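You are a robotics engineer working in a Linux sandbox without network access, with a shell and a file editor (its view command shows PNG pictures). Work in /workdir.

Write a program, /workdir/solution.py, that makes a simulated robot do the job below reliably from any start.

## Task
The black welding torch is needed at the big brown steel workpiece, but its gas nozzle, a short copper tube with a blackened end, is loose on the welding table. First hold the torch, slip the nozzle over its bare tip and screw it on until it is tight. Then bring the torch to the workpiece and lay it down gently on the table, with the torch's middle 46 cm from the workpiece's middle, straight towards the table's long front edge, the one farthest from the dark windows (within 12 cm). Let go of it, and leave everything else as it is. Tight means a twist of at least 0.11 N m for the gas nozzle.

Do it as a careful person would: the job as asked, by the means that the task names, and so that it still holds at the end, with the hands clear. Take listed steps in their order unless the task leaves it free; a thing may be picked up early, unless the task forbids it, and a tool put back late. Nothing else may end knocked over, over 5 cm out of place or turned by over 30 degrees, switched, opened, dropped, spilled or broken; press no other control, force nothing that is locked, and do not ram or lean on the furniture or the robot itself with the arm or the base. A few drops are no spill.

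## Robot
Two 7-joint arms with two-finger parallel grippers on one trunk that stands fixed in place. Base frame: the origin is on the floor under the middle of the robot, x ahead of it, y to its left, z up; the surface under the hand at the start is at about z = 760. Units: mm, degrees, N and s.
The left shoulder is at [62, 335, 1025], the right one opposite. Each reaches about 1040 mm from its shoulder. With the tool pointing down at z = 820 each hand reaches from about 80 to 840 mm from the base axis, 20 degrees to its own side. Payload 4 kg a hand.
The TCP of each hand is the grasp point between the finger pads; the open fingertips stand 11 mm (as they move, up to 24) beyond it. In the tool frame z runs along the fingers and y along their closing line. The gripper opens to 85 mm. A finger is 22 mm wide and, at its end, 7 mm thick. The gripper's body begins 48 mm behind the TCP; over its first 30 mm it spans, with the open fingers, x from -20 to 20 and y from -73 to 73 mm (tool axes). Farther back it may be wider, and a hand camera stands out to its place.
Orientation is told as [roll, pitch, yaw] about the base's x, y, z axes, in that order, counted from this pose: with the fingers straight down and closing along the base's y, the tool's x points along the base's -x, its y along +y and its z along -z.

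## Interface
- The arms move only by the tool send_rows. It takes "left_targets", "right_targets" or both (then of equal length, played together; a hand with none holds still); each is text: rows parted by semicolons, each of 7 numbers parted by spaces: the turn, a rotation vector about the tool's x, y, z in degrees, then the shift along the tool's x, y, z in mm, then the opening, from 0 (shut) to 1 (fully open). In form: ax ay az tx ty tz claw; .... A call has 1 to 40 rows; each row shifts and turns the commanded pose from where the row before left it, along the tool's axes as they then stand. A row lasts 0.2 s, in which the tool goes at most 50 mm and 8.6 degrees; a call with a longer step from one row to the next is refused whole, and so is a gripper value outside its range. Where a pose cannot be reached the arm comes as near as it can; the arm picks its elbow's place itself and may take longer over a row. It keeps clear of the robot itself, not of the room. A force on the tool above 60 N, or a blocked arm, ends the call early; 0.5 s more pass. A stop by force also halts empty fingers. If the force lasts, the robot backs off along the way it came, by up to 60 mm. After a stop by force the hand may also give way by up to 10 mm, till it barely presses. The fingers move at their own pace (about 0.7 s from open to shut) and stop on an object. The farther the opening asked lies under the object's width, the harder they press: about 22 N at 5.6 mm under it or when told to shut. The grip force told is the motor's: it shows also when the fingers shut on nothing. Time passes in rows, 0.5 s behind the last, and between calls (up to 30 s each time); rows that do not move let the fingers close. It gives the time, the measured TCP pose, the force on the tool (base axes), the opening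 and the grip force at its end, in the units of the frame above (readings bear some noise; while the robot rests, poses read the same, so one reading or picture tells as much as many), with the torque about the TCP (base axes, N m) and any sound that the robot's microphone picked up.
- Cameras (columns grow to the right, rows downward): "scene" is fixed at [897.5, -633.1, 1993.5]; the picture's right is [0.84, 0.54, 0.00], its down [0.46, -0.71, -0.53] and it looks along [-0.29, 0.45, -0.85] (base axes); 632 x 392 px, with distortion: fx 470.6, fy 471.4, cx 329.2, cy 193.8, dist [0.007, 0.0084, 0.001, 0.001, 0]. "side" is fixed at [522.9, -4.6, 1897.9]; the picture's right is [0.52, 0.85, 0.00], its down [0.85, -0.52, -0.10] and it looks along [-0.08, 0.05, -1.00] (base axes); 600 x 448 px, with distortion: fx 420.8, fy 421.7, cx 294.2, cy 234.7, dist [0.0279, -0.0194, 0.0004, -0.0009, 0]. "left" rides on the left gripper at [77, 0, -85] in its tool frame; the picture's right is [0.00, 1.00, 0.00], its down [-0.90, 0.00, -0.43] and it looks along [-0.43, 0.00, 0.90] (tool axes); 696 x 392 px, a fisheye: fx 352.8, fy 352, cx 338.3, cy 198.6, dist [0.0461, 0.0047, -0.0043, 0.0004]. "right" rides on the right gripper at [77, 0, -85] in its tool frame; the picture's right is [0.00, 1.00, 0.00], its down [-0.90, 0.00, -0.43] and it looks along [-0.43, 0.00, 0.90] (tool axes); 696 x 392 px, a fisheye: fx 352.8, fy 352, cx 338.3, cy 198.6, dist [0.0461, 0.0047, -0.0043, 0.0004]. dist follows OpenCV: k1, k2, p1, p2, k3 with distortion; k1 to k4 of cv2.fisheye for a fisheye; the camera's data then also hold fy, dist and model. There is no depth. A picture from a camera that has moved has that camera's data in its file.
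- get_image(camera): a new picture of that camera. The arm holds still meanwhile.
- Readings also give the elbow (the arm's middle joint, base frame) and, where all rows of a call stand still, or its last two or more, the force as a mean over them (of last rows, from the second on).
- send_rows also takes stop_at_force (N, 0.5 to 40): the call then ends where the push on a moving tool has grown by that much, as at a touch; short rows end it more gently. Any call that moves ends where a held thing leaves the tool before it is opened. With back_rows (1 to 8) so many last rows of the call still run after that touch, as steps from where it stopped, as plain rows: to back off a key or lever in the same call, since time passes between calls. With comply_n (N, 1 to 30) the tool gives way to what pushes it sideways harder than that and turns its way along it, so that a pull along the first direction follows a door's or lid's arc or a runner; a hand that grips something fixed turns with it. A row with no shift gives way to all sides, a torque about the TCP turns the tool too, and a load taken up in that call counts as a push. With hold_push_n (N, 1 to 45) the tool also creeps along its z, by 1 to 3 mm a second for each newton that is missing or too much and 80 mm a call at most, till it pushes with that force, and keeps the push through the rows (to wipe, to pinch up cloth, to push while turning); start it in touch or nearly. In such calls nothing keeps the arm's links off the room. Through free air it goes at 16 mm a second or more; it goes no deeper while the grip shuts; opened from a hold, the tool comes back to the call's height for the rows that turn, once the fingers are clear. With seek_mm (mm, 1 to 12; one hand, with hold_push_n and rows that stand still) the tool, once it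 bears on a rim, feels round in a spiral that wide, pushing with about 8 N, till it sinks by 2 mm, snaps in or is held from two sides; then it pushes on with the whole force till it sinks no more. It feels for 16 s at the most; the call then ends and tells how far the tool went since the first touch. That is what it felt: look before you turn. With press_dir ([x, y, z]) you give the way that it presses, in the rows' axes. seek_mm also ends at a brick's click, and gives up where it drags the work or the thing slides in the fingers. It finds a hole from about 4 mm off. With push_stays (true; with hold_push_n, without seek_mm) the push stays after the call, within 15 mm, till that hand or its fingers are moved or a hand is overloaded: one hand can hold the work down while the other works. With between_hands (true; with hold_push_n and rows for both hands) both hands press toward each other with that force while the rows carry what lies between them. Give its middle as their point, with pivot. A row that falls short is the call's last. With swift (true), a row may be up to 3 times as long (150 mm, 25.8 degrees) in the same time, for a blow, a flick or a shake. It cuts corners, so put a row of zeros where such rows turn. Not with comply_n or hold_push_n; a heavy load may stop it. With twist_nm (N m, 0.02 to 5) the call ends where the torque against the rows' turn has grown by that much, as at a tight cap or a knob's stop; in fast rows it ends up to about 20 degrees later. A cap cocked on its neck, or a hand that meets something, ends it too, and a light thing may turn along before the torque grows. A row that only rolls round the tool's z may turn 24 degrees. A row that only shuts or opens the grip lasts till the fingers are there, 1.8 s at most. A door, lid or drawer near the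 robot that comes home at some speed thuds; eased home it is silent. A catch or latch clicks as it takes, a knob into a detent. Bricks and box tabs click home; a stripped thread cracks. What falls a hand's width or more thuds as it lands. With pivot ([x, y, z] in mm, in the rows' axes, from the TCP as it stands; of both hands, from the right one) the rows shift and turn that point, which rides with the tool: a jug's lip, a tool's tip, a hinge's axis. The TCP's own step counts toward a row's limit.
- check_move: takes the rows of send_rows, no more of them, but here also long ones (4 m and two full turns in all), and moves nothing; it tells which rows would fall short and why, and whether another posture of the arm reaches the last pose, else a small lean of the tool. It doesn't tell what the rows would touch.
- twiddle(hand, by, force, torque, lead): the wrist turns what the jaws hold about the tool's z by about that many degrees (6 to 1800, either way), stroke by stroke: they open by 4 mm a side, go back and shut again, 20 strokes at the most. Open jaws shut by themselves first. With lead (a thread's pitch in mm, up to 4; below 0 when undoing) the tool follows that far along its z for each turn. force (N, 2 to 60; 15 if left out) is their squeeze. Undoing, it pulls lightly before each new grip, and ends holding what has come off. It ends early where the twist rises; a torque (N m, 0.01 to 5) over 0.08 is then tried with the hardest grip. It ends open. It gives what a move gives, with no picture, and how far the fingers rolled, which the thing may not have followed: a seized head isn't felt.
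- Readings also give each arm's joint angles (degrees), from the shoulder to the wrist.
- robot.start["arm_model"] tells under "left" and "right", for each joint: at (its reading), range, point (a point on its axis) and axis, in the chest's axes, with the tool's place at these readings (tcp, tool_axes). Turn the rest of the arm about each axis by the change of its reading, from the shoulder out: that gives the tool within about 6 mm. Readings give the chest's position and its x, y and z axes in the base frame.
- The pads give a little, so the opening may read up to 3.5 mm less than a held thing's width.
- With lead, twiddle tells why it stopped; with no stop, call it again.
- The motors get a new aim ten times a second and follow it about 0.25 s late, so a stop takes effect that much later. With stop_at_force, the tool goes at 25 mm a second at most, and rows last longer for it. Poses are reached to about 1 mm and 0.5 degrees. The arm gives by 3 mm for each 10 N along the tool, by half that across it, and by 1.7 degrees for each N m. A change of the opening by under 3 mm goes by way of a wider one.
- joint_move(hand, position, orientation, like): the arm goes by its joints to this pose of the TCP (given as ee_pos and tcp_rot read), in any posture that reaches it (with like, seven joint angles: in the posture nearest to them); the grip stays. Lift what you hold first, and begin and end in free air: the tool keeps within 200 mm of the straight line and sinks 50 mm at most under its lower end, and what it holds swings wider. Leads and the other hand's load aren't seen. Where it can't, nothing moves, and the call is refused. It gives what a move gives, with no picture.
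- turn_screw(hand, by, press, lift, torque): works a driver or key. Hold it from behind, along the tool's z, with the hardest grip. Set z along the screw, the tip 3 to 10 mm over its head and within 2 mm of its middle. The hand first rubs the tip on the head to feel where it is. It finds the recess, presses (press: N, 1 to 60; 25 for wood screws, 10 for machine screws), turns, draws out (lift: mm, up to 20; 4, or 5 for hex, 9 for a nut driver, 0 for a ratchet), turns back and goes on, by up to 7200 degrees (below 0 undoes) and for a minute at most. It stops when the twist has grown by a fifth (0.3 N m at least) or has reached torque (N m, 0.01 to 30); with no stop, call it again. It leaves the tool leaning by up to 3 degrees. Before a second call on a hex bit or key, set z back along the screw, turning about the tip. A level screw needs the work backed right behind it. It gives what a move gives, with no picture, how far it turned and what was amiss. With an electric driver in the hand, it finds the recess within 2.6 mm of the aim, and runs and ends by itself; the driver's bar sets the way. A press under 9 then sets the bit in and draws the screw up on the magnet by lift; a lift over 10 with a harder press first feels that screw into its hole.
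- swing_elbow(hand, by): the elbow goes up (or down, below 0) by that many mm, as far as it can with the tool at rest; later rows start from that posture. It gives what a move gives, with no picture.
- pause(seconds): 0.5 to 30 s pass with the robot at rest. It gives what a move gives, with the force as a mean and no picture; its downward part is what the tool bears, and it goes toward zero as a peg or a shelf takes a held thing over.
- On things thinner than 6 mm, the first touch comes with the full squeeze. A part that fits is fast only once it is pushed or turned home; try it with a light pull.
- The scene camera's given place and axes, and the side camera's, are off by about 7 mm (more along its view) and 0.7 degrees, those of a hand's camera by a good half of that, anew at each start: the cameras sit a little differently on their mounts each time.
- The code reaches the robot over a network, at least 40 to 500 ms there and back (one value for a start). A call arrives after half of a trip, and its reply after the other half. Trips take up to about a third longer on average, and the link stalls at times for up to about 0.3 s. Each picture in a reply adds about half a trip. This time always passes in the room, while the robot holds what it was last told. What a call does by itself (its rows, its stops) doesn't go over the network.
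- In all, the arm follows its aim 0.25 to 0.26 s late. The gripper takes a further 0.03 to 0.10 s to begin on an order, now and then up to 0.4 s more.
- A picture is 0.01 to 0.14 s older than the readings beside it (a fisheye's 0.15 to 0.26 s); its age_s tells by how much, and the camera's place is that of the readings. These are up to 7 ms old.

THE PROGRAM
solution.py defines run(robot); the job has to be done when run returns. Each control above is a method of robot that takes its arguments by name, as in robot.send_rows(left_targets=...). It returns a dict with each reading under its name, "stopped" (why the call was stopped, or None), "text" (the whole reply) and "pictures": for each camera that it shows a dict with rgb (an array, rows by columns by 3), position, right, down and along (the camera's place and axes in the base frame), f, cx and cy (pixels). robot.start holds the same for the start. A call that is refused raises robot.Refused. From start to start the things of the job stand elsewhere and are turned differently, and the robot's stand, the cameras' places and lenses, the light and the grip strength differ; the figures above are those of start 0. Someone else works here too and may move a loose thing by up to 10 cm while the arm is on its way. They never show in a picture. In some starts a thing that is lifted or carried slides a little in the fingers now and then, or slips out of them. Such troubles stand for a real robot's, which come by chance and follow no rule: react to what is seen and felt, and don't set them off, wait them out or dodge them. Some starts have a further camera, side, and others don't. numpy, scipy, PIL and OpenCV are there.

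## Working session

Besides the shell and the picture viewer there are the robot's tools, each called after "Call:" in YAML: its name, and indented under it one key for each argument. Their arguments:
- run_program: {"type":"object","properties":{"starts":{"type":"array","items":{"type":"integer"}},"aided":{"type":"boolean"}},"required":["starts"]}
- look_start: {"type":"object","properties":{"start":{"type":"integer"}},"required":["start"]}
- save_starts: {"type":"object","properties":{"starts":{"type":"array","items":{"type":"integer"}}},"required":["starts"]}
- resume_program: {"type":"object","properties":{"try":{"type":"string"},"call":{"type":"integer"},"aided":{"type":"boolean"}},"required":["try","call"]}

Start 0 reads:
clock: 0.0
left_ee_pos: [538.5, 71.0, 1104.1]
left_tcp_rot: [0.0, 0.0, 0.0]
left_ft_force: [0.5, 0.2, 0.1]
left_ft_torque: [0.0, 0.0, -0.01]
left_grip_width: 85.0
left_finger_force: 0.1
left_joint angles: [19.8, 34.9, -19.9, 49.1, 11.4, 97.5, 145.2]
left_elbow: [285.3, 256.9, 1370.4]
right_ee_pos: [466.3, -279.5, 1020.2]
right_tcp_rot: [0.0, -0.1, -0.1]
right_ft_force: [0.0, -0.1, 0.0]
right_ft_torque: [-0.02, 0.01, 0.02]
right_grip_width: 85.1
right_finger_force: 0.0
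right_joint angles: [-40.5, 39.1, -83.6, 91.8, 39.0, 84.5, 134.3]
right_elbow: [250.5, -507.5, 1352.4]
chest position: [-0.3, 0.1, 1024.9]
chest axes: [[1.0, -0.0002, 0.0], [0.0002, 1.0, 0.0], [0.0, 0.0, 1.0]]
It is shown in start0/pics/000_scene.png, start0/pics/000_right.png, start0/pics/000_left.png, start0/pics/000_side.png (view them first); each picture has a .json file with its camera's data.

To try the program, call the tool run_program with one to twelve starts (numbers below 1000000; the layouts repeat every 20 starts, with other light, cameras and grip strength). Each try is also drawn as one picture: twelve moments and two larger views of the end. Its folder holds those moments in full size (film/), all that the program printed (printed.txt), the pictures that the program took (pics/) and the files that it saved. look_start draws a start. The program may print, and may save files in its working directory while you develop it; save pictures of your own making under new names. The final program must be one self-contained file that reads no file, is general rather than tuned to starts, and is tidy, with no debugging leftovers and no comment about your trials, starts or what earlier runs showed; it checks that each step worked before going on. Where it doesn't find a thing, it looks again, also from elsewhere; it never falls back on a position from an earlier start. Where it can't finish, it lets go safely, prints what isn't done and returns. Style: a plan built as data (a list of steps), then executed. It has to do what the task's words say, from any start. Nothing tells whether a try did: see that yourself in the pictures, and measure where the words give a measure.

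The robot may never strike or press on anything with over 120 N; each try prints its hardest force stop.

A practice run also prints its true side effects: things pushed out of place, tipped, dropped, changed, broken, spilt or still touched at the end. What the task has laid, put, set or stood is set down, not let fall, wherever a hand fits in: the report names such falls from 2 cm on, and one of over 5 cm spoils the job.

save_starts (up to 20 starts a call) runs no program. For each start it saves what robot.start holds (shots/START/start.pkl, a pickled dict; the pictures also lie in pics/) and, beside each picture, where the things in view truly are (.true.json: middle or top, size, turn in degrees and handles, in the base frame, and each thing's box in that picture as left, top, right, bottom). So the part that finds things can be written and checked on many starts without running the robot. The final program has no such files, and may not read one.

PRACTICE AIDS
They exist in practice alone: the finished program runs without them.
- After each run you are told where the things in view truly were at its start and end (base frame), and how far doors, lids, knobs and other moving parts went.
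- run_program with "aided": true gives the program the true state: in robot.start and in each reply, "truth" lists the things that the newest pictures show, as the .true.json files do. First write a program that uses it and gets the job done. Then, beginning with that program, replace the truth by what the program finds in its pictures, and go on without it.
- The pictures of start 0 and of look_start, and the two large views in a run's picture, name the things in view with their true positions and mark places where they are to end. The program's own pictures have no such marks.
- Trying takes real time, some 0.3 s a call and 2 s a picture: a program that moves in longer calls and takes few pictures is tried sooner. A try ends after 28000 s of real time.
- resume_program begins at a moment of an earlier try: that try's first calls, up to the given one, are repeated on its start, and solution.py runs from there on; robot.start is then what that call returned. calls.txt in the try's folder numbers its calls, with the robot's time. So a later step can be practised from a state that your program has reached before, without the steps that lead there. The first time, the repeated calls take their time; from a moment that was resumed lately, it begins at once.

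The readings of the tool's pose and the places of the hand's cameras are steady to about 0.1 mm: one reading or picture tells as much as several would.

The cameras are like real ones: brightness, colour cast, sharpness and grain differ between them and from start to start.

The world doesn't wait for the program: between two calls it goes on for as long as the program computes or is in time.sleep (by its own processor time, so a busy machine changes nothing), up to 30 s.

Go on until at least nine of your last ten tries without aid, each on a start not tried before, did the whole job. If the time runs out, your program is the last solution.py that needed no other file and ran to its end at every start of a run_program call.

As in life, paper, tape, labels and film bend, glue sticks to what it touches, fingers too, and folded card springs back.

```bash
cd /workdir; ls -laR . | head -60; cat start0/pics/*.json | head -150; nproc; python3 -c "import sys,numpy,scipy,cv2;print(sys.version,numpy.__version__,scipy.__version__,cv2.__version__)"
```

```text
.:
total 16
drwxr-xr-x  4 agent agent 4096 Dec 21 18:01 .
drwxr-xr-x 22 root  root  4096 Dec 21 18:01 ..
drwxr-xr-x  2 agent agent 4096 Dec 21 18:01 pics
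drwxr-xr-x  3 agent agent 4096 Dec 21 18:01 start0

./pics:
total 8
drwxr-xr-x 2 agent agent 4096 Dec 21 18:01 .
drwxr-xr-x 4 agent agent 4096 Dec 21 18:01 ..

./start0:
total 12
drwxr-xr-x 3 agent agent 4096 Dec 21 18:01 .
drwxr-xr-x 4 agent agent 4096 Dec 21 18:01 ..
drwxr-xr-x 2 agent agent 4096 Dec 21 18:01 pics

./start0/pics:
total 1412
drwxr-xr-x 2 agent agent   4096 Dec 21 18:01 .
drwxr-xr-x 3 agent agent   4096 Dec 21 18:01 ..
-rw-r--r-- 1 agent agent    269 Jan  1  1970 000_left.json
-rw-r--r-- 1 agent agent 355362 Jan  1  1970 000_left.png
-rw-r--r-- 1 agent agent    271 Jan  1  1970 000_right.json
-rw-r--r-- 1 agent agent 352757 Jan  1  1970 000_right.png
-rw-r--r-- 1 agent agent    270 Jan  1  1970 000_scene.json
-rw-r--r-- 1 agent agent 344913 Jan  1  1970 000_scene.png
-rw-r--r-- 1 agent agent    273 Jan  1  1970 000_side.json
-rw-r--r-- 1 agent agent 360382 Jan  1  1970 000_side.png
{"position": [463.0, 70.8, 1188.3], "right": [0.0016, 1.0, 0.0002], "down": [0.9029, -0.0015, 0.4299], "along": [0.4299, -0.0005, -0.9029], "f": 352.8, "cx": 338.3, "cy": 198.6, "fy": 352.0, "dist": [0.0461, 0.0047, -0.0043, 0.0004], "model": "fisheye", "age_s": 0.204}{"position": [388.5, -278.7, 1104.7], "right": [0.0023, 1.0, 0.0004], "down": [0.9025, -0.0023, 0.4307], "along": [0.4307, -0.0005, -0.9025], "f": 352.8, "cx": 338.3, "cy": 198.6, "fy": 352.0, "dist": [0.0461, 0.0047, -0.0043, 0.0004], "model": "fisheye", "age_s": 0.242}{"position": [897.5, -633.1, 1993.5], "right": [0.8416, 0.5401, 0.0], "down": [0.4568, -0.7119, -0.5334], "along": [-0.2881, 0.4489, -0.8459], "f": 470.6, "cx": 329.2, "cy": 193.8, "fy": 471.4, "dist": [0.007, 0.0084, 0.001, 0.001, 0], "model": "radial", "age_s": 0.084}{"position": [522.9, -4.6, 1897.9], "right": [0.5201, 0.8541, 0.0], "down": [0.8502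, -0.5178, -0.0952], "along": [-0.0813, 0.0495, -0.9955], "f": 420.8, "cx": 294.2, "cy": 234.7, "fy": 421.7, "dist": [0.0279, -0.0194, 0.0004, -0.0009, 0], "model": "radial", "age_s": 0.102}2
3.13.15 (main, Aug  5 2026, 12:25:43) [GCC 15.3.0] 2.3.5 1.16.1 4.12.0
```

View /workdir/start0/pics/000_scene.png

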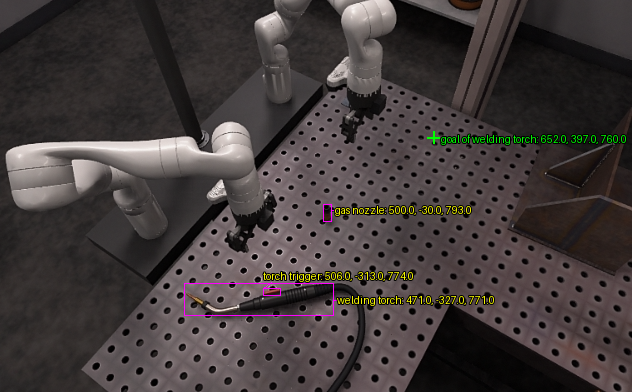

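View /workdir/start0/pics/000_side.png

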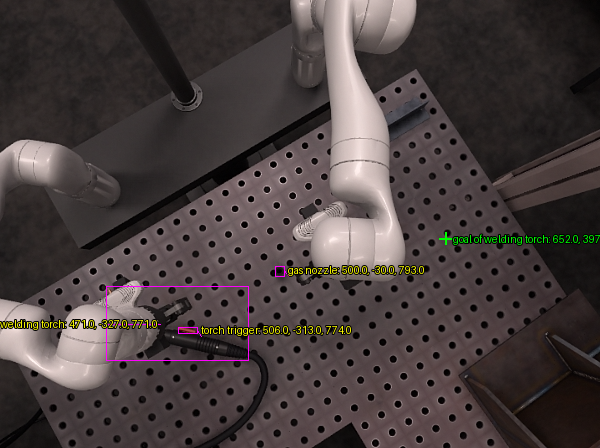

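View /workdir/start0/pics/000_left.png

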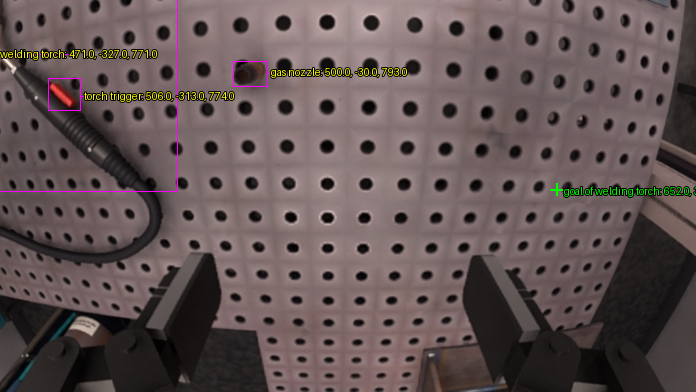

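View /workdir/start0/pics/000_right.png

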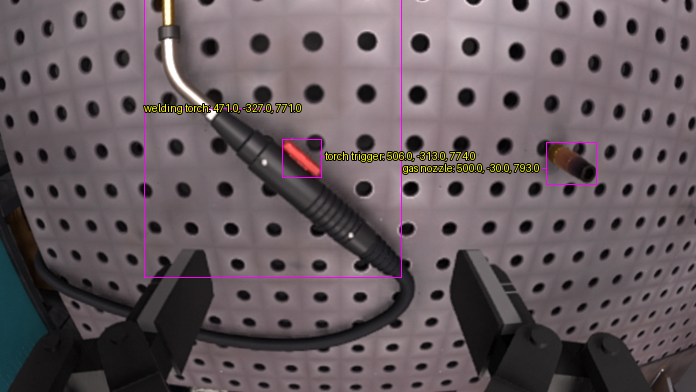

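Call:
save_starts:
  starts: [0,1,2,3,4,5,6,7,8,9,10,11,12,13,14,15,16,17,18,19]

```text
shots/0: start.pkl, pics/000_scene.true.json, pics/000_right.true.json, pics/000_left.true.json, pics/000_side.true.json
shots/1: start.pkl, pics/000_scene.true.json, pics/000_right.true.json, pics/000_left.true.json, pics/000_side.true.json
shots/2: start.pkl, pics/000_scene.true.json, pics/000_right.true.json, pics/000_left.true.json, pics/000_side.true.json
shots/3: start.pkl, pics/000_scene.true.json, pics/000_right.true.json, pics/000_left.true.json, pics/000_side.true.json
shots/4: start.pkl, pics/000_scene.true.json, pics/000_right.true.json, pics/000_left.true.json, pics/000_side.true.json
shots/5: start.pkl, pics/000_scene.true.json, pics/000_right.true.json, pics/000_left.true.json, pics/000_side.true.json
shots/6: start.pkl, pics/000_scene.true.json, pics/000_right.true.json, pics/000_left.true.json, pics/000_side.true.json
shots/7: start.pkl, pics/000_scene.true.json, pics/000_right.true.json, pics/000_left.true.json, pics/000_side.true.json
shots/8: start.pkl, pics/000_scene.true.json, pics/000_right.true.json, pics/000_left.true.json, pics/000_side.true.json
shots/9: start.pkl, pics/000_scene.true.json, pics/000_right.true.json, pics/000_left.true.json, pics/000_side.true.json
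shots/10: start.pkl, pics/000_scene.true.json, pics/000_right.true.json, pics/000_left.true.json, pics/000_side.true.json
shots/11: start.pkl, pics/000_scene.true.json, pics/000_right.true.json, pics/000_left.true.json, pics/000_side.true.json
shots/12: start.pkl, pics/000_scene.true.json, pics/000_right.true.json, pics/000_left.true.json, pics/000_side.true.json
shots/13: start.pkl, pics/000_scene.true.json, pics/000_right.true.json, pics/000_left.true.json, pics/000_side.true.json
shots/14: start.pkl, pics/000_scene.true.json, pics/000_right.true.json, pics/000_left.true.json, pics/000_side.true.json
shots/15: start.pkl, pics/000_scene.true.json, pics/000_right.true.json, pics/000_left.true.json, pics/000_side.true.json
shots/16: start.pkl, pics/000_scene.true.json, pics/000_right.true.json, pics/000_left.true.json, pics/000_side.true.json
shots/17: start.pkl, pics/000_scene.true.json, pics/000_right.true.json, pics/000_left.true.json, pics/000_side.true.json
shots/18: start.pkl, pics/000_scene.true.json, pics/000_right.true.json, pics/000_left.true.json, pics/000_side.true.json
shots/19: start.pkl, pics/000_scene.true.json, pics/000_right.true.json, pics/000_left.true.json, pics/000_side.true.json
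```

Call:
look_start:
  start: 1

```text
clock: 0.0
left_ee_pos: [443.8, 120.8, 1083.9]
left_tcp_rot: [0.0, 0.0, 0.0]
left_ft_force: [-0.8, 0.1, -0.3]
left_ft_torque: [0.0, -0.04, -0.03]
left_grip_width: 85.1
left_finger_force: 0.2
left_joint angles: [8.6, 19.7, -29.2, 78.1, 9.5, 84.6, 142.8]
left_elbow: [195.1, 312.8, 1420.5]
right_ee_pos: [467.4, -277.4, 1079.7]
right_tcp_rot: [0.0, 0.0, -0.1]
right_ft_force: [0.5, 0.0, -0.6]
right_ft_torque: [-0.01, 0.02, 0.01]
right_grip_width: 85.5
right_finger_force: 0.1
right_joint angles: [-39.5, 34.5, -83.0, 82.9, 34.3, 91.9, 139.2]
right_elbow: [233.1, -489.7, 1374.5]
chest position: [0.1, -0.1, 1024.9]
chest axes: [[1.0, -0.0002, 0.0], [0.0002, 1.0, 0.0], [0.0, 0.0, 1.0]]
pictures: runs/002_start1/pics/000_scene.png, runs/002_start1/pics/000_right.png, runs/002_start1/pics/000_left.png, runs/002_start1/pics/000_side.png
```

```bash
cd /workdir; ls shots/0 shots/0/pics; for c in scene right left side; do echo; cat shots/0/pics/000_$c.true.json; done; echo; python3 -c "
import pickle,pprint
d=pickle.load(open('shots/0/start.pkl','rb'))
for k,v in d.items():
    if k=='pictures':
        for c,p in v.items():
            print(c,{a:(b if a!='rgb' else b.shape) for a,b in p.items()})
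    else:
        print(k); pprint.pprint(v,width=200,compact=True)
"
```

```text
shots/0:
pics
start.pkl

shots/0/pics:
000_left.json
000_left.png
000_left.true.json
000_right.json
000_right.png
000_right.true.json
000_scene.json
000_scene.png
000_scene.true.json
000_side.json
000_side.png
000_side.true.json

{"time_s": 0.0, "things": [{"name": "welding torch", "centre": [471.0, -327.0, 771.0], "size": [242.0, 38.0, 355.0], "yaw": -90.0, "tilt": 98, "foot_top_z": [711.0, 831.0], "handles": [[565.0, -287.0, 779.0]], "box": [184, 283, 333, 315]}, {"name": "welding table", "top": [686.0, -72.0, 760.0], "size": [1240.0, 420.0], "yaw": -90.0}, {"name": "torch trigger", "centre": [506.0, -313.0, 774.0], "moves": "slides", "axis": [0.7, -0.69, 0.2], "now": -0.0, "shut_open": [0.0, 4.0], "box": [263, 288, 280, 295]}, {"name": "gas nozzle", "centre": [500.0, -30.0, 793.0], "size": [23.0, 23.0, 66.0], "yaw": -90.0, "tilt": 0, "foot_top_z": [760.0, 826.0], "box": [323, 204, 331, 221]}]}
{"time_s": 0.0, "things": [{"name": "welding torch", "centre": [471.0, -327.0, 771.0], "size": [242.0, 38.0, 355.0], "yaw": -90.0, "tilt": 98, "foot_top_z": [711.0, 831.0], "handles": [[565.0, -287.0, 779.0]], "box": [144, -60, 401, 277]}, {"name": "welding table", "top": [686.0, -72.0, 760.0], "size": [1240.0, 420.0], "yaw": -90.0}, {"name": "torch trigger", "centre": [506.0, -313.0, 774.0], "moves": "slides", "axis": [0.7, -0.69, 0.2], "now": -0.0, "shut_open": [0.0, 4.0], "box": [282, 139, 321, 177]}, {"name": "gas nozzle", "centre": [500.0, -30.0, 793.0], "size": [23.0, 23.0, 66.0], "yaw": -90.0, "tilt": 0, "foot_top_z": [760.0, 826.0], "box": [546, 142, 596, 184]}]}
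{"time_s": 0.0, "things": [{"name": "welding torch", "centre": [471.0, -327.0, 771.0], "size": [242.0, 38.0, 355.0], "yaw": -90.0, "tilt": 98, "foot_top_z": [711.0, 831.0], "handles": [[565.0, -287.0, 779.0]], "box": [-40, -88, 177, 191]}, {"name": "welding table", "top": [686.0, -72.0, 760.0], "size": [1240.0, 420.0], "yaw": -90.0}, {"name": "torch trigger", "centre": [506.0, -313.0, 774.0], "moves": "slides", "axis": [0.7, -0.69, 0.2], "now": -0.0, "shut_open": [0.0, 4.0], "box": [48, 78, 80, 110]}, {"name": "gas nozzle", "centre": [500.0, -30.0, 793.0], "size": [23.0, 23.0, 66.0], "yaw": -90.0, "tilt": 0, "foot_top_z": [760.0, 826.0], "box": [233, 61, 267, 86]}]}
{"time_s": 0.0, "things": [{"name": "welding torch", "centre": [471.0, -327.0, 771.0], "size": [242.0, 38.0, 355.0], "yaw": -90.0, "tilt": 98, "foot_top_z": [711.0, 831.0], "handles": [[565.0, -287.0, 779.0]], "box": [106, 286, 248, 360]}, {"name": "welding table", "top": [686.0, -72.0, 760.0], "size": [1240.0, 420.0], "yaw": -90.0}, {"name": "torch trigger", "centre": [506.0, -313.0, 774.0], "moves": "slides", "axis": [0.7, -0.69, 0.2], "now": -0.0, "shut_open": [0.0, 4.0], "box": [178, 327, 197, 333]}, {"name": "gas nozzle", "centre": [500.0, -30.0, 793.0], "size": [23.0, 23.0, 66.0], "yaw": -90.0, "tilt": 0, "foot_top_z": [760.0, 826.0], "box": [275, 266, 284, 276]}]}
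stopped
None
text
('clock: 0.0\n'
 'left_ee_pos: [538.5, 71.0, 1104.1]\n'
 'left_tcp_rot: [0.0, 0.0, 0.0]\n'
 'left_ft_force: [0.5, 0.2, 0.1]\n'
 'left_ft_torque: [0.0, 0.0, -0.01]\n'
 'left_grip_width: 85.0\n'
 'left_finger_force: 0.1\n'
 'left_joint angles: [19.8, 34.9, -19.9, 49.1, 11.4, 97.5, 145.2]\n'
 'left_elbow: [285.3, 256.9, 1370.4]\n'
 'right_ee_pos: [466.3, -279.5, 1020.2]\n'
 'right_tcp_rot: [0.0, -0.1, -0.1]\n'
 'right_ft_force: [0.0, -0.1, 0.0]\n'
 'right_ft_torque: [-0.02, 0.01, 0.02]\n'
 'right_grip_width: 85.1\n'
 'right_finger_force: 0.0\n'
 'right_joint angles: [-40.5, 39.1, -83.6, 91.8, 39.0, 84.5, 134.3]\n'
 'right_elbow: [250.5, -507.5, 1352.4]\n'
 'chest position: [-0.3, 0.1, 1024.9]\n'
 'chest axes: [[1.0, -0.0002, 0.0], [0.0002, 1.0, 0.0], [0.0, 0.0, 1.0]]')
clock
0.0
left_ee_pos
[538.5, 71.0, 1104.1]
left_tcp_rot
[0.0, 0.0, 0.0]
left_ft_force
[0.5, 0.2, 0.1]
left_ft_torque
[0.0, 0.0, -0.01]
left_grip_width
85.0
left_finger_force
0.1
left_joint angles
[19.8, 34.9, -19.9, 49.1, 11.4, 97.5, 145.2]
left_elbow
[285.3, 256.9, 1370.4]
right_ee_pos
[466.3, -279.5, 1020.2]
right_tcp_rot
[0.0, -0.1, -0.1]
right_ft_force
[0.0, -0.1, 0.0]
right_ft_torque
[-0.02, 0.01, 0.02]
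right_grip_width
85.1
right_finger_force
0.0
right_joint angles
[-40.5, 39.1, -83.6, 91.8, 39.0, 84.5, 134.3]
right_elbow
[250.5, -507.5, 1352.4]
chest position
[-0.3, 0.1, 1024.9]
chest axes
[[1.0, -0.0002, 0.0], [0.0002, 1.0, 0.0], [0.0, 0.0, 1.0]]
scene {'position': array([ 897.5, -633.1, 1993.5]), 'right': array([0.8416, 0.5401, 0.    ]), 'down': array([ 0.4568, -0.7119, -0.5334]), 'along': array([-0.2881,  0.4489, -0.8459]), 'f': 470.6, 'cx': 329.2, 'cy': 193.8, 'fy': 471.4, 'dist': array([0.007 , 0.0084, 0.001 , 0.001 , 0.    ]), 'model': 'radial', 'age_s': 0.084, 'rgb': (392, 632, 3)}
right {'position': array([ 388.5, -278.7, 1104.7]), 'right': array([2.3e-03, 1.0e+00, 4.0e-04]), 'down': array([ 0.9025, -0.0023,  0.4307]), 'along': array([ 4.307e-01, -5.000e-04, -9.025e-01]), 'f': 352.8, 'cx': 338.3, 'cy': 198.6, 'fy': 352.0, 'dist': array([ 0.0461,  0.0047, -0.0043,  0.0004]), 'model': 'fisheye', 'age_s': 0.242, 'rgb': (392, 696, 3)}
left {'position': array([ 463. ,   70.8, 1188.3]), 'right': array([1.6e-03, 1.0e+00, 2.0e-04]), 'down': array([ 0.9029, -0.0015,  0.4299]), 'along': array([ 4.299e-01, -5.000e-04, -9.029e-01]), 'f': 352.8, 'cx': 338.3, 'cy': 198.6, 'fy': 352.0, 'dist': array([ 0.0461,  0.0047, -0.0043,  0.0004]), 'model': 'fisheye', 'age_s': 0.204, 'rgb': (392, 696, 3)}
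side {'position': array([ 522.9,   -4.6, 1897.9]), 'right': array([0.5201, 0.8541, 0.    ]), 'down': array([ 0.8502, -0.5178, -0.0952]), 'along': array([-0.0813,  0.0495, -0.9955]), 'f': 420.8, 'cx': 294.2, 'cy': 234.7, 'fy': 421.7, 'dist': array([ 0.0279, -0.0194,  0.0004, -0.0009,  0.    ]), 'model': 'radial', 'age_s': 0.102, 'rgb': (448, 600, 3)}
arm_model
{'left': {'at': [19.77, 34.9, -19.95, 49.07, 11.35, 97.52, 145.16],
          'axis': [[0.0, 0.0, -1.0], [0.3383, 0.941, 0.0], [0.5385, -0.1936, 0.8201], [0.5813, 0.7899, -0.1952], [0.8137, -0.5664, 0.131], [0.5713, 0.8207, 0.0], [0.0001, -0.0001, -1.0]],
          'point': [[60.0, 330.0, -128.4], [61.8, 335.1, 0.0], [177.3, 300.3, 172.5], [286.8, 254.6, 346.3], [452.7, 131.5, 374.9], [538.8, 71.3, 388.7], [538.7, 71.2, 221.3]],
          'range': [[-175.0, 175.0], [-126.0, 126.0], [-175.0, 175.0], [2.0, 145.0], [-175.0, 175.0], [-117.0, 117.0], [-175.0, 175.0]],
          'slides': [False, False, False, False, False, False, False],
          'tcp': [538.7, 71.2, 79.2],
          'tool_axes': [[-1.0, 0.0001, -0.0001], [0.0001, 1.0, -0.0001], [0.0001, -0.0001, -1.0]]},
 'right': {'at': [-40.48, 39.08, -83.59, 91.79, 39.02, 84.51, 134.28],
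           'axis': [[0.0, 0.0, 1.0], [0.6491, 0.7607, 0.0], [-0.4795, 0.4092, -0.7763], [-0.5143, 0.5858, 0.6264], [-0.6957, -0.712, 0.0946], [-0.7153, 0.6989, -0.0004], [-0.0009, -0.0004, 1.0]],
           'point': [[60.0, -330.0, -128.4], [56.5, -334.1, 0.0], [153.3, -425.0, 163.3], [250.9, -507.4, 330.6], [392.6, -355.2, 314.9], [466.2, -279.7, 304.9], [466.2, -279.5, 137.4]],
           'range': [[-175.0, 175.0], [-126.0, 126.0], [-175.0, 175.0], [2.0, 145.0], [-175.0, 175.0], [-117.0, 117.0], [-175.0, 175.0]],
           'slides': [False, False, False, False, False, False, False],
           'tcp': [466.3, -279.4, -4.6],
           'tool_axes': [[-1.0, 0.001, -0.0009], [0.001, 1.0, 0.0004], [0.0009, 0.0004, -1.0]]}}
```

```bash
cd /workdir; mkdir -p dev; cat > dev/mont.py <<'E'
import pickle,numpy as np,cv2,sys
def mont(ims,cols):
    h=max(i.shape[0] for i in ims); w=max(i.shape[1] for i in ims)
    rows=(len(ims)+cols-1)//cols
    out=np.zeros((rows*h,cols*w,3),np.uint8)
    for k,i in enumerate(ims):
        out[(k//cols)*h:(k//cols)*h+i.shape[0],(k%cols)*w:(k%cols)*w+i.shape[1]]=i
    return out
if __name__=='__main__':
  for cam in ['scene','right','left','side']:
    for part in range(2):
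        ims=[]
        for s in range(part*10,part*10+10):
            d=pickle.load(open(f'shots/{s}/start.pkl','rb'))
            if cam not in d['pictures']: continue
            im=d['pictures'][cam]['rgb'][:,:,::-1].copy()
            cv2.putText(im,str(s),(5,25),0,0.9,(0,255,255),2)
            ims.append(im)
        cv2.imwrite(f'dev/m_{cam}_{part}.png',mont(ims,3))
E
python3 dev/mont.py
```

```text
(no output)
```

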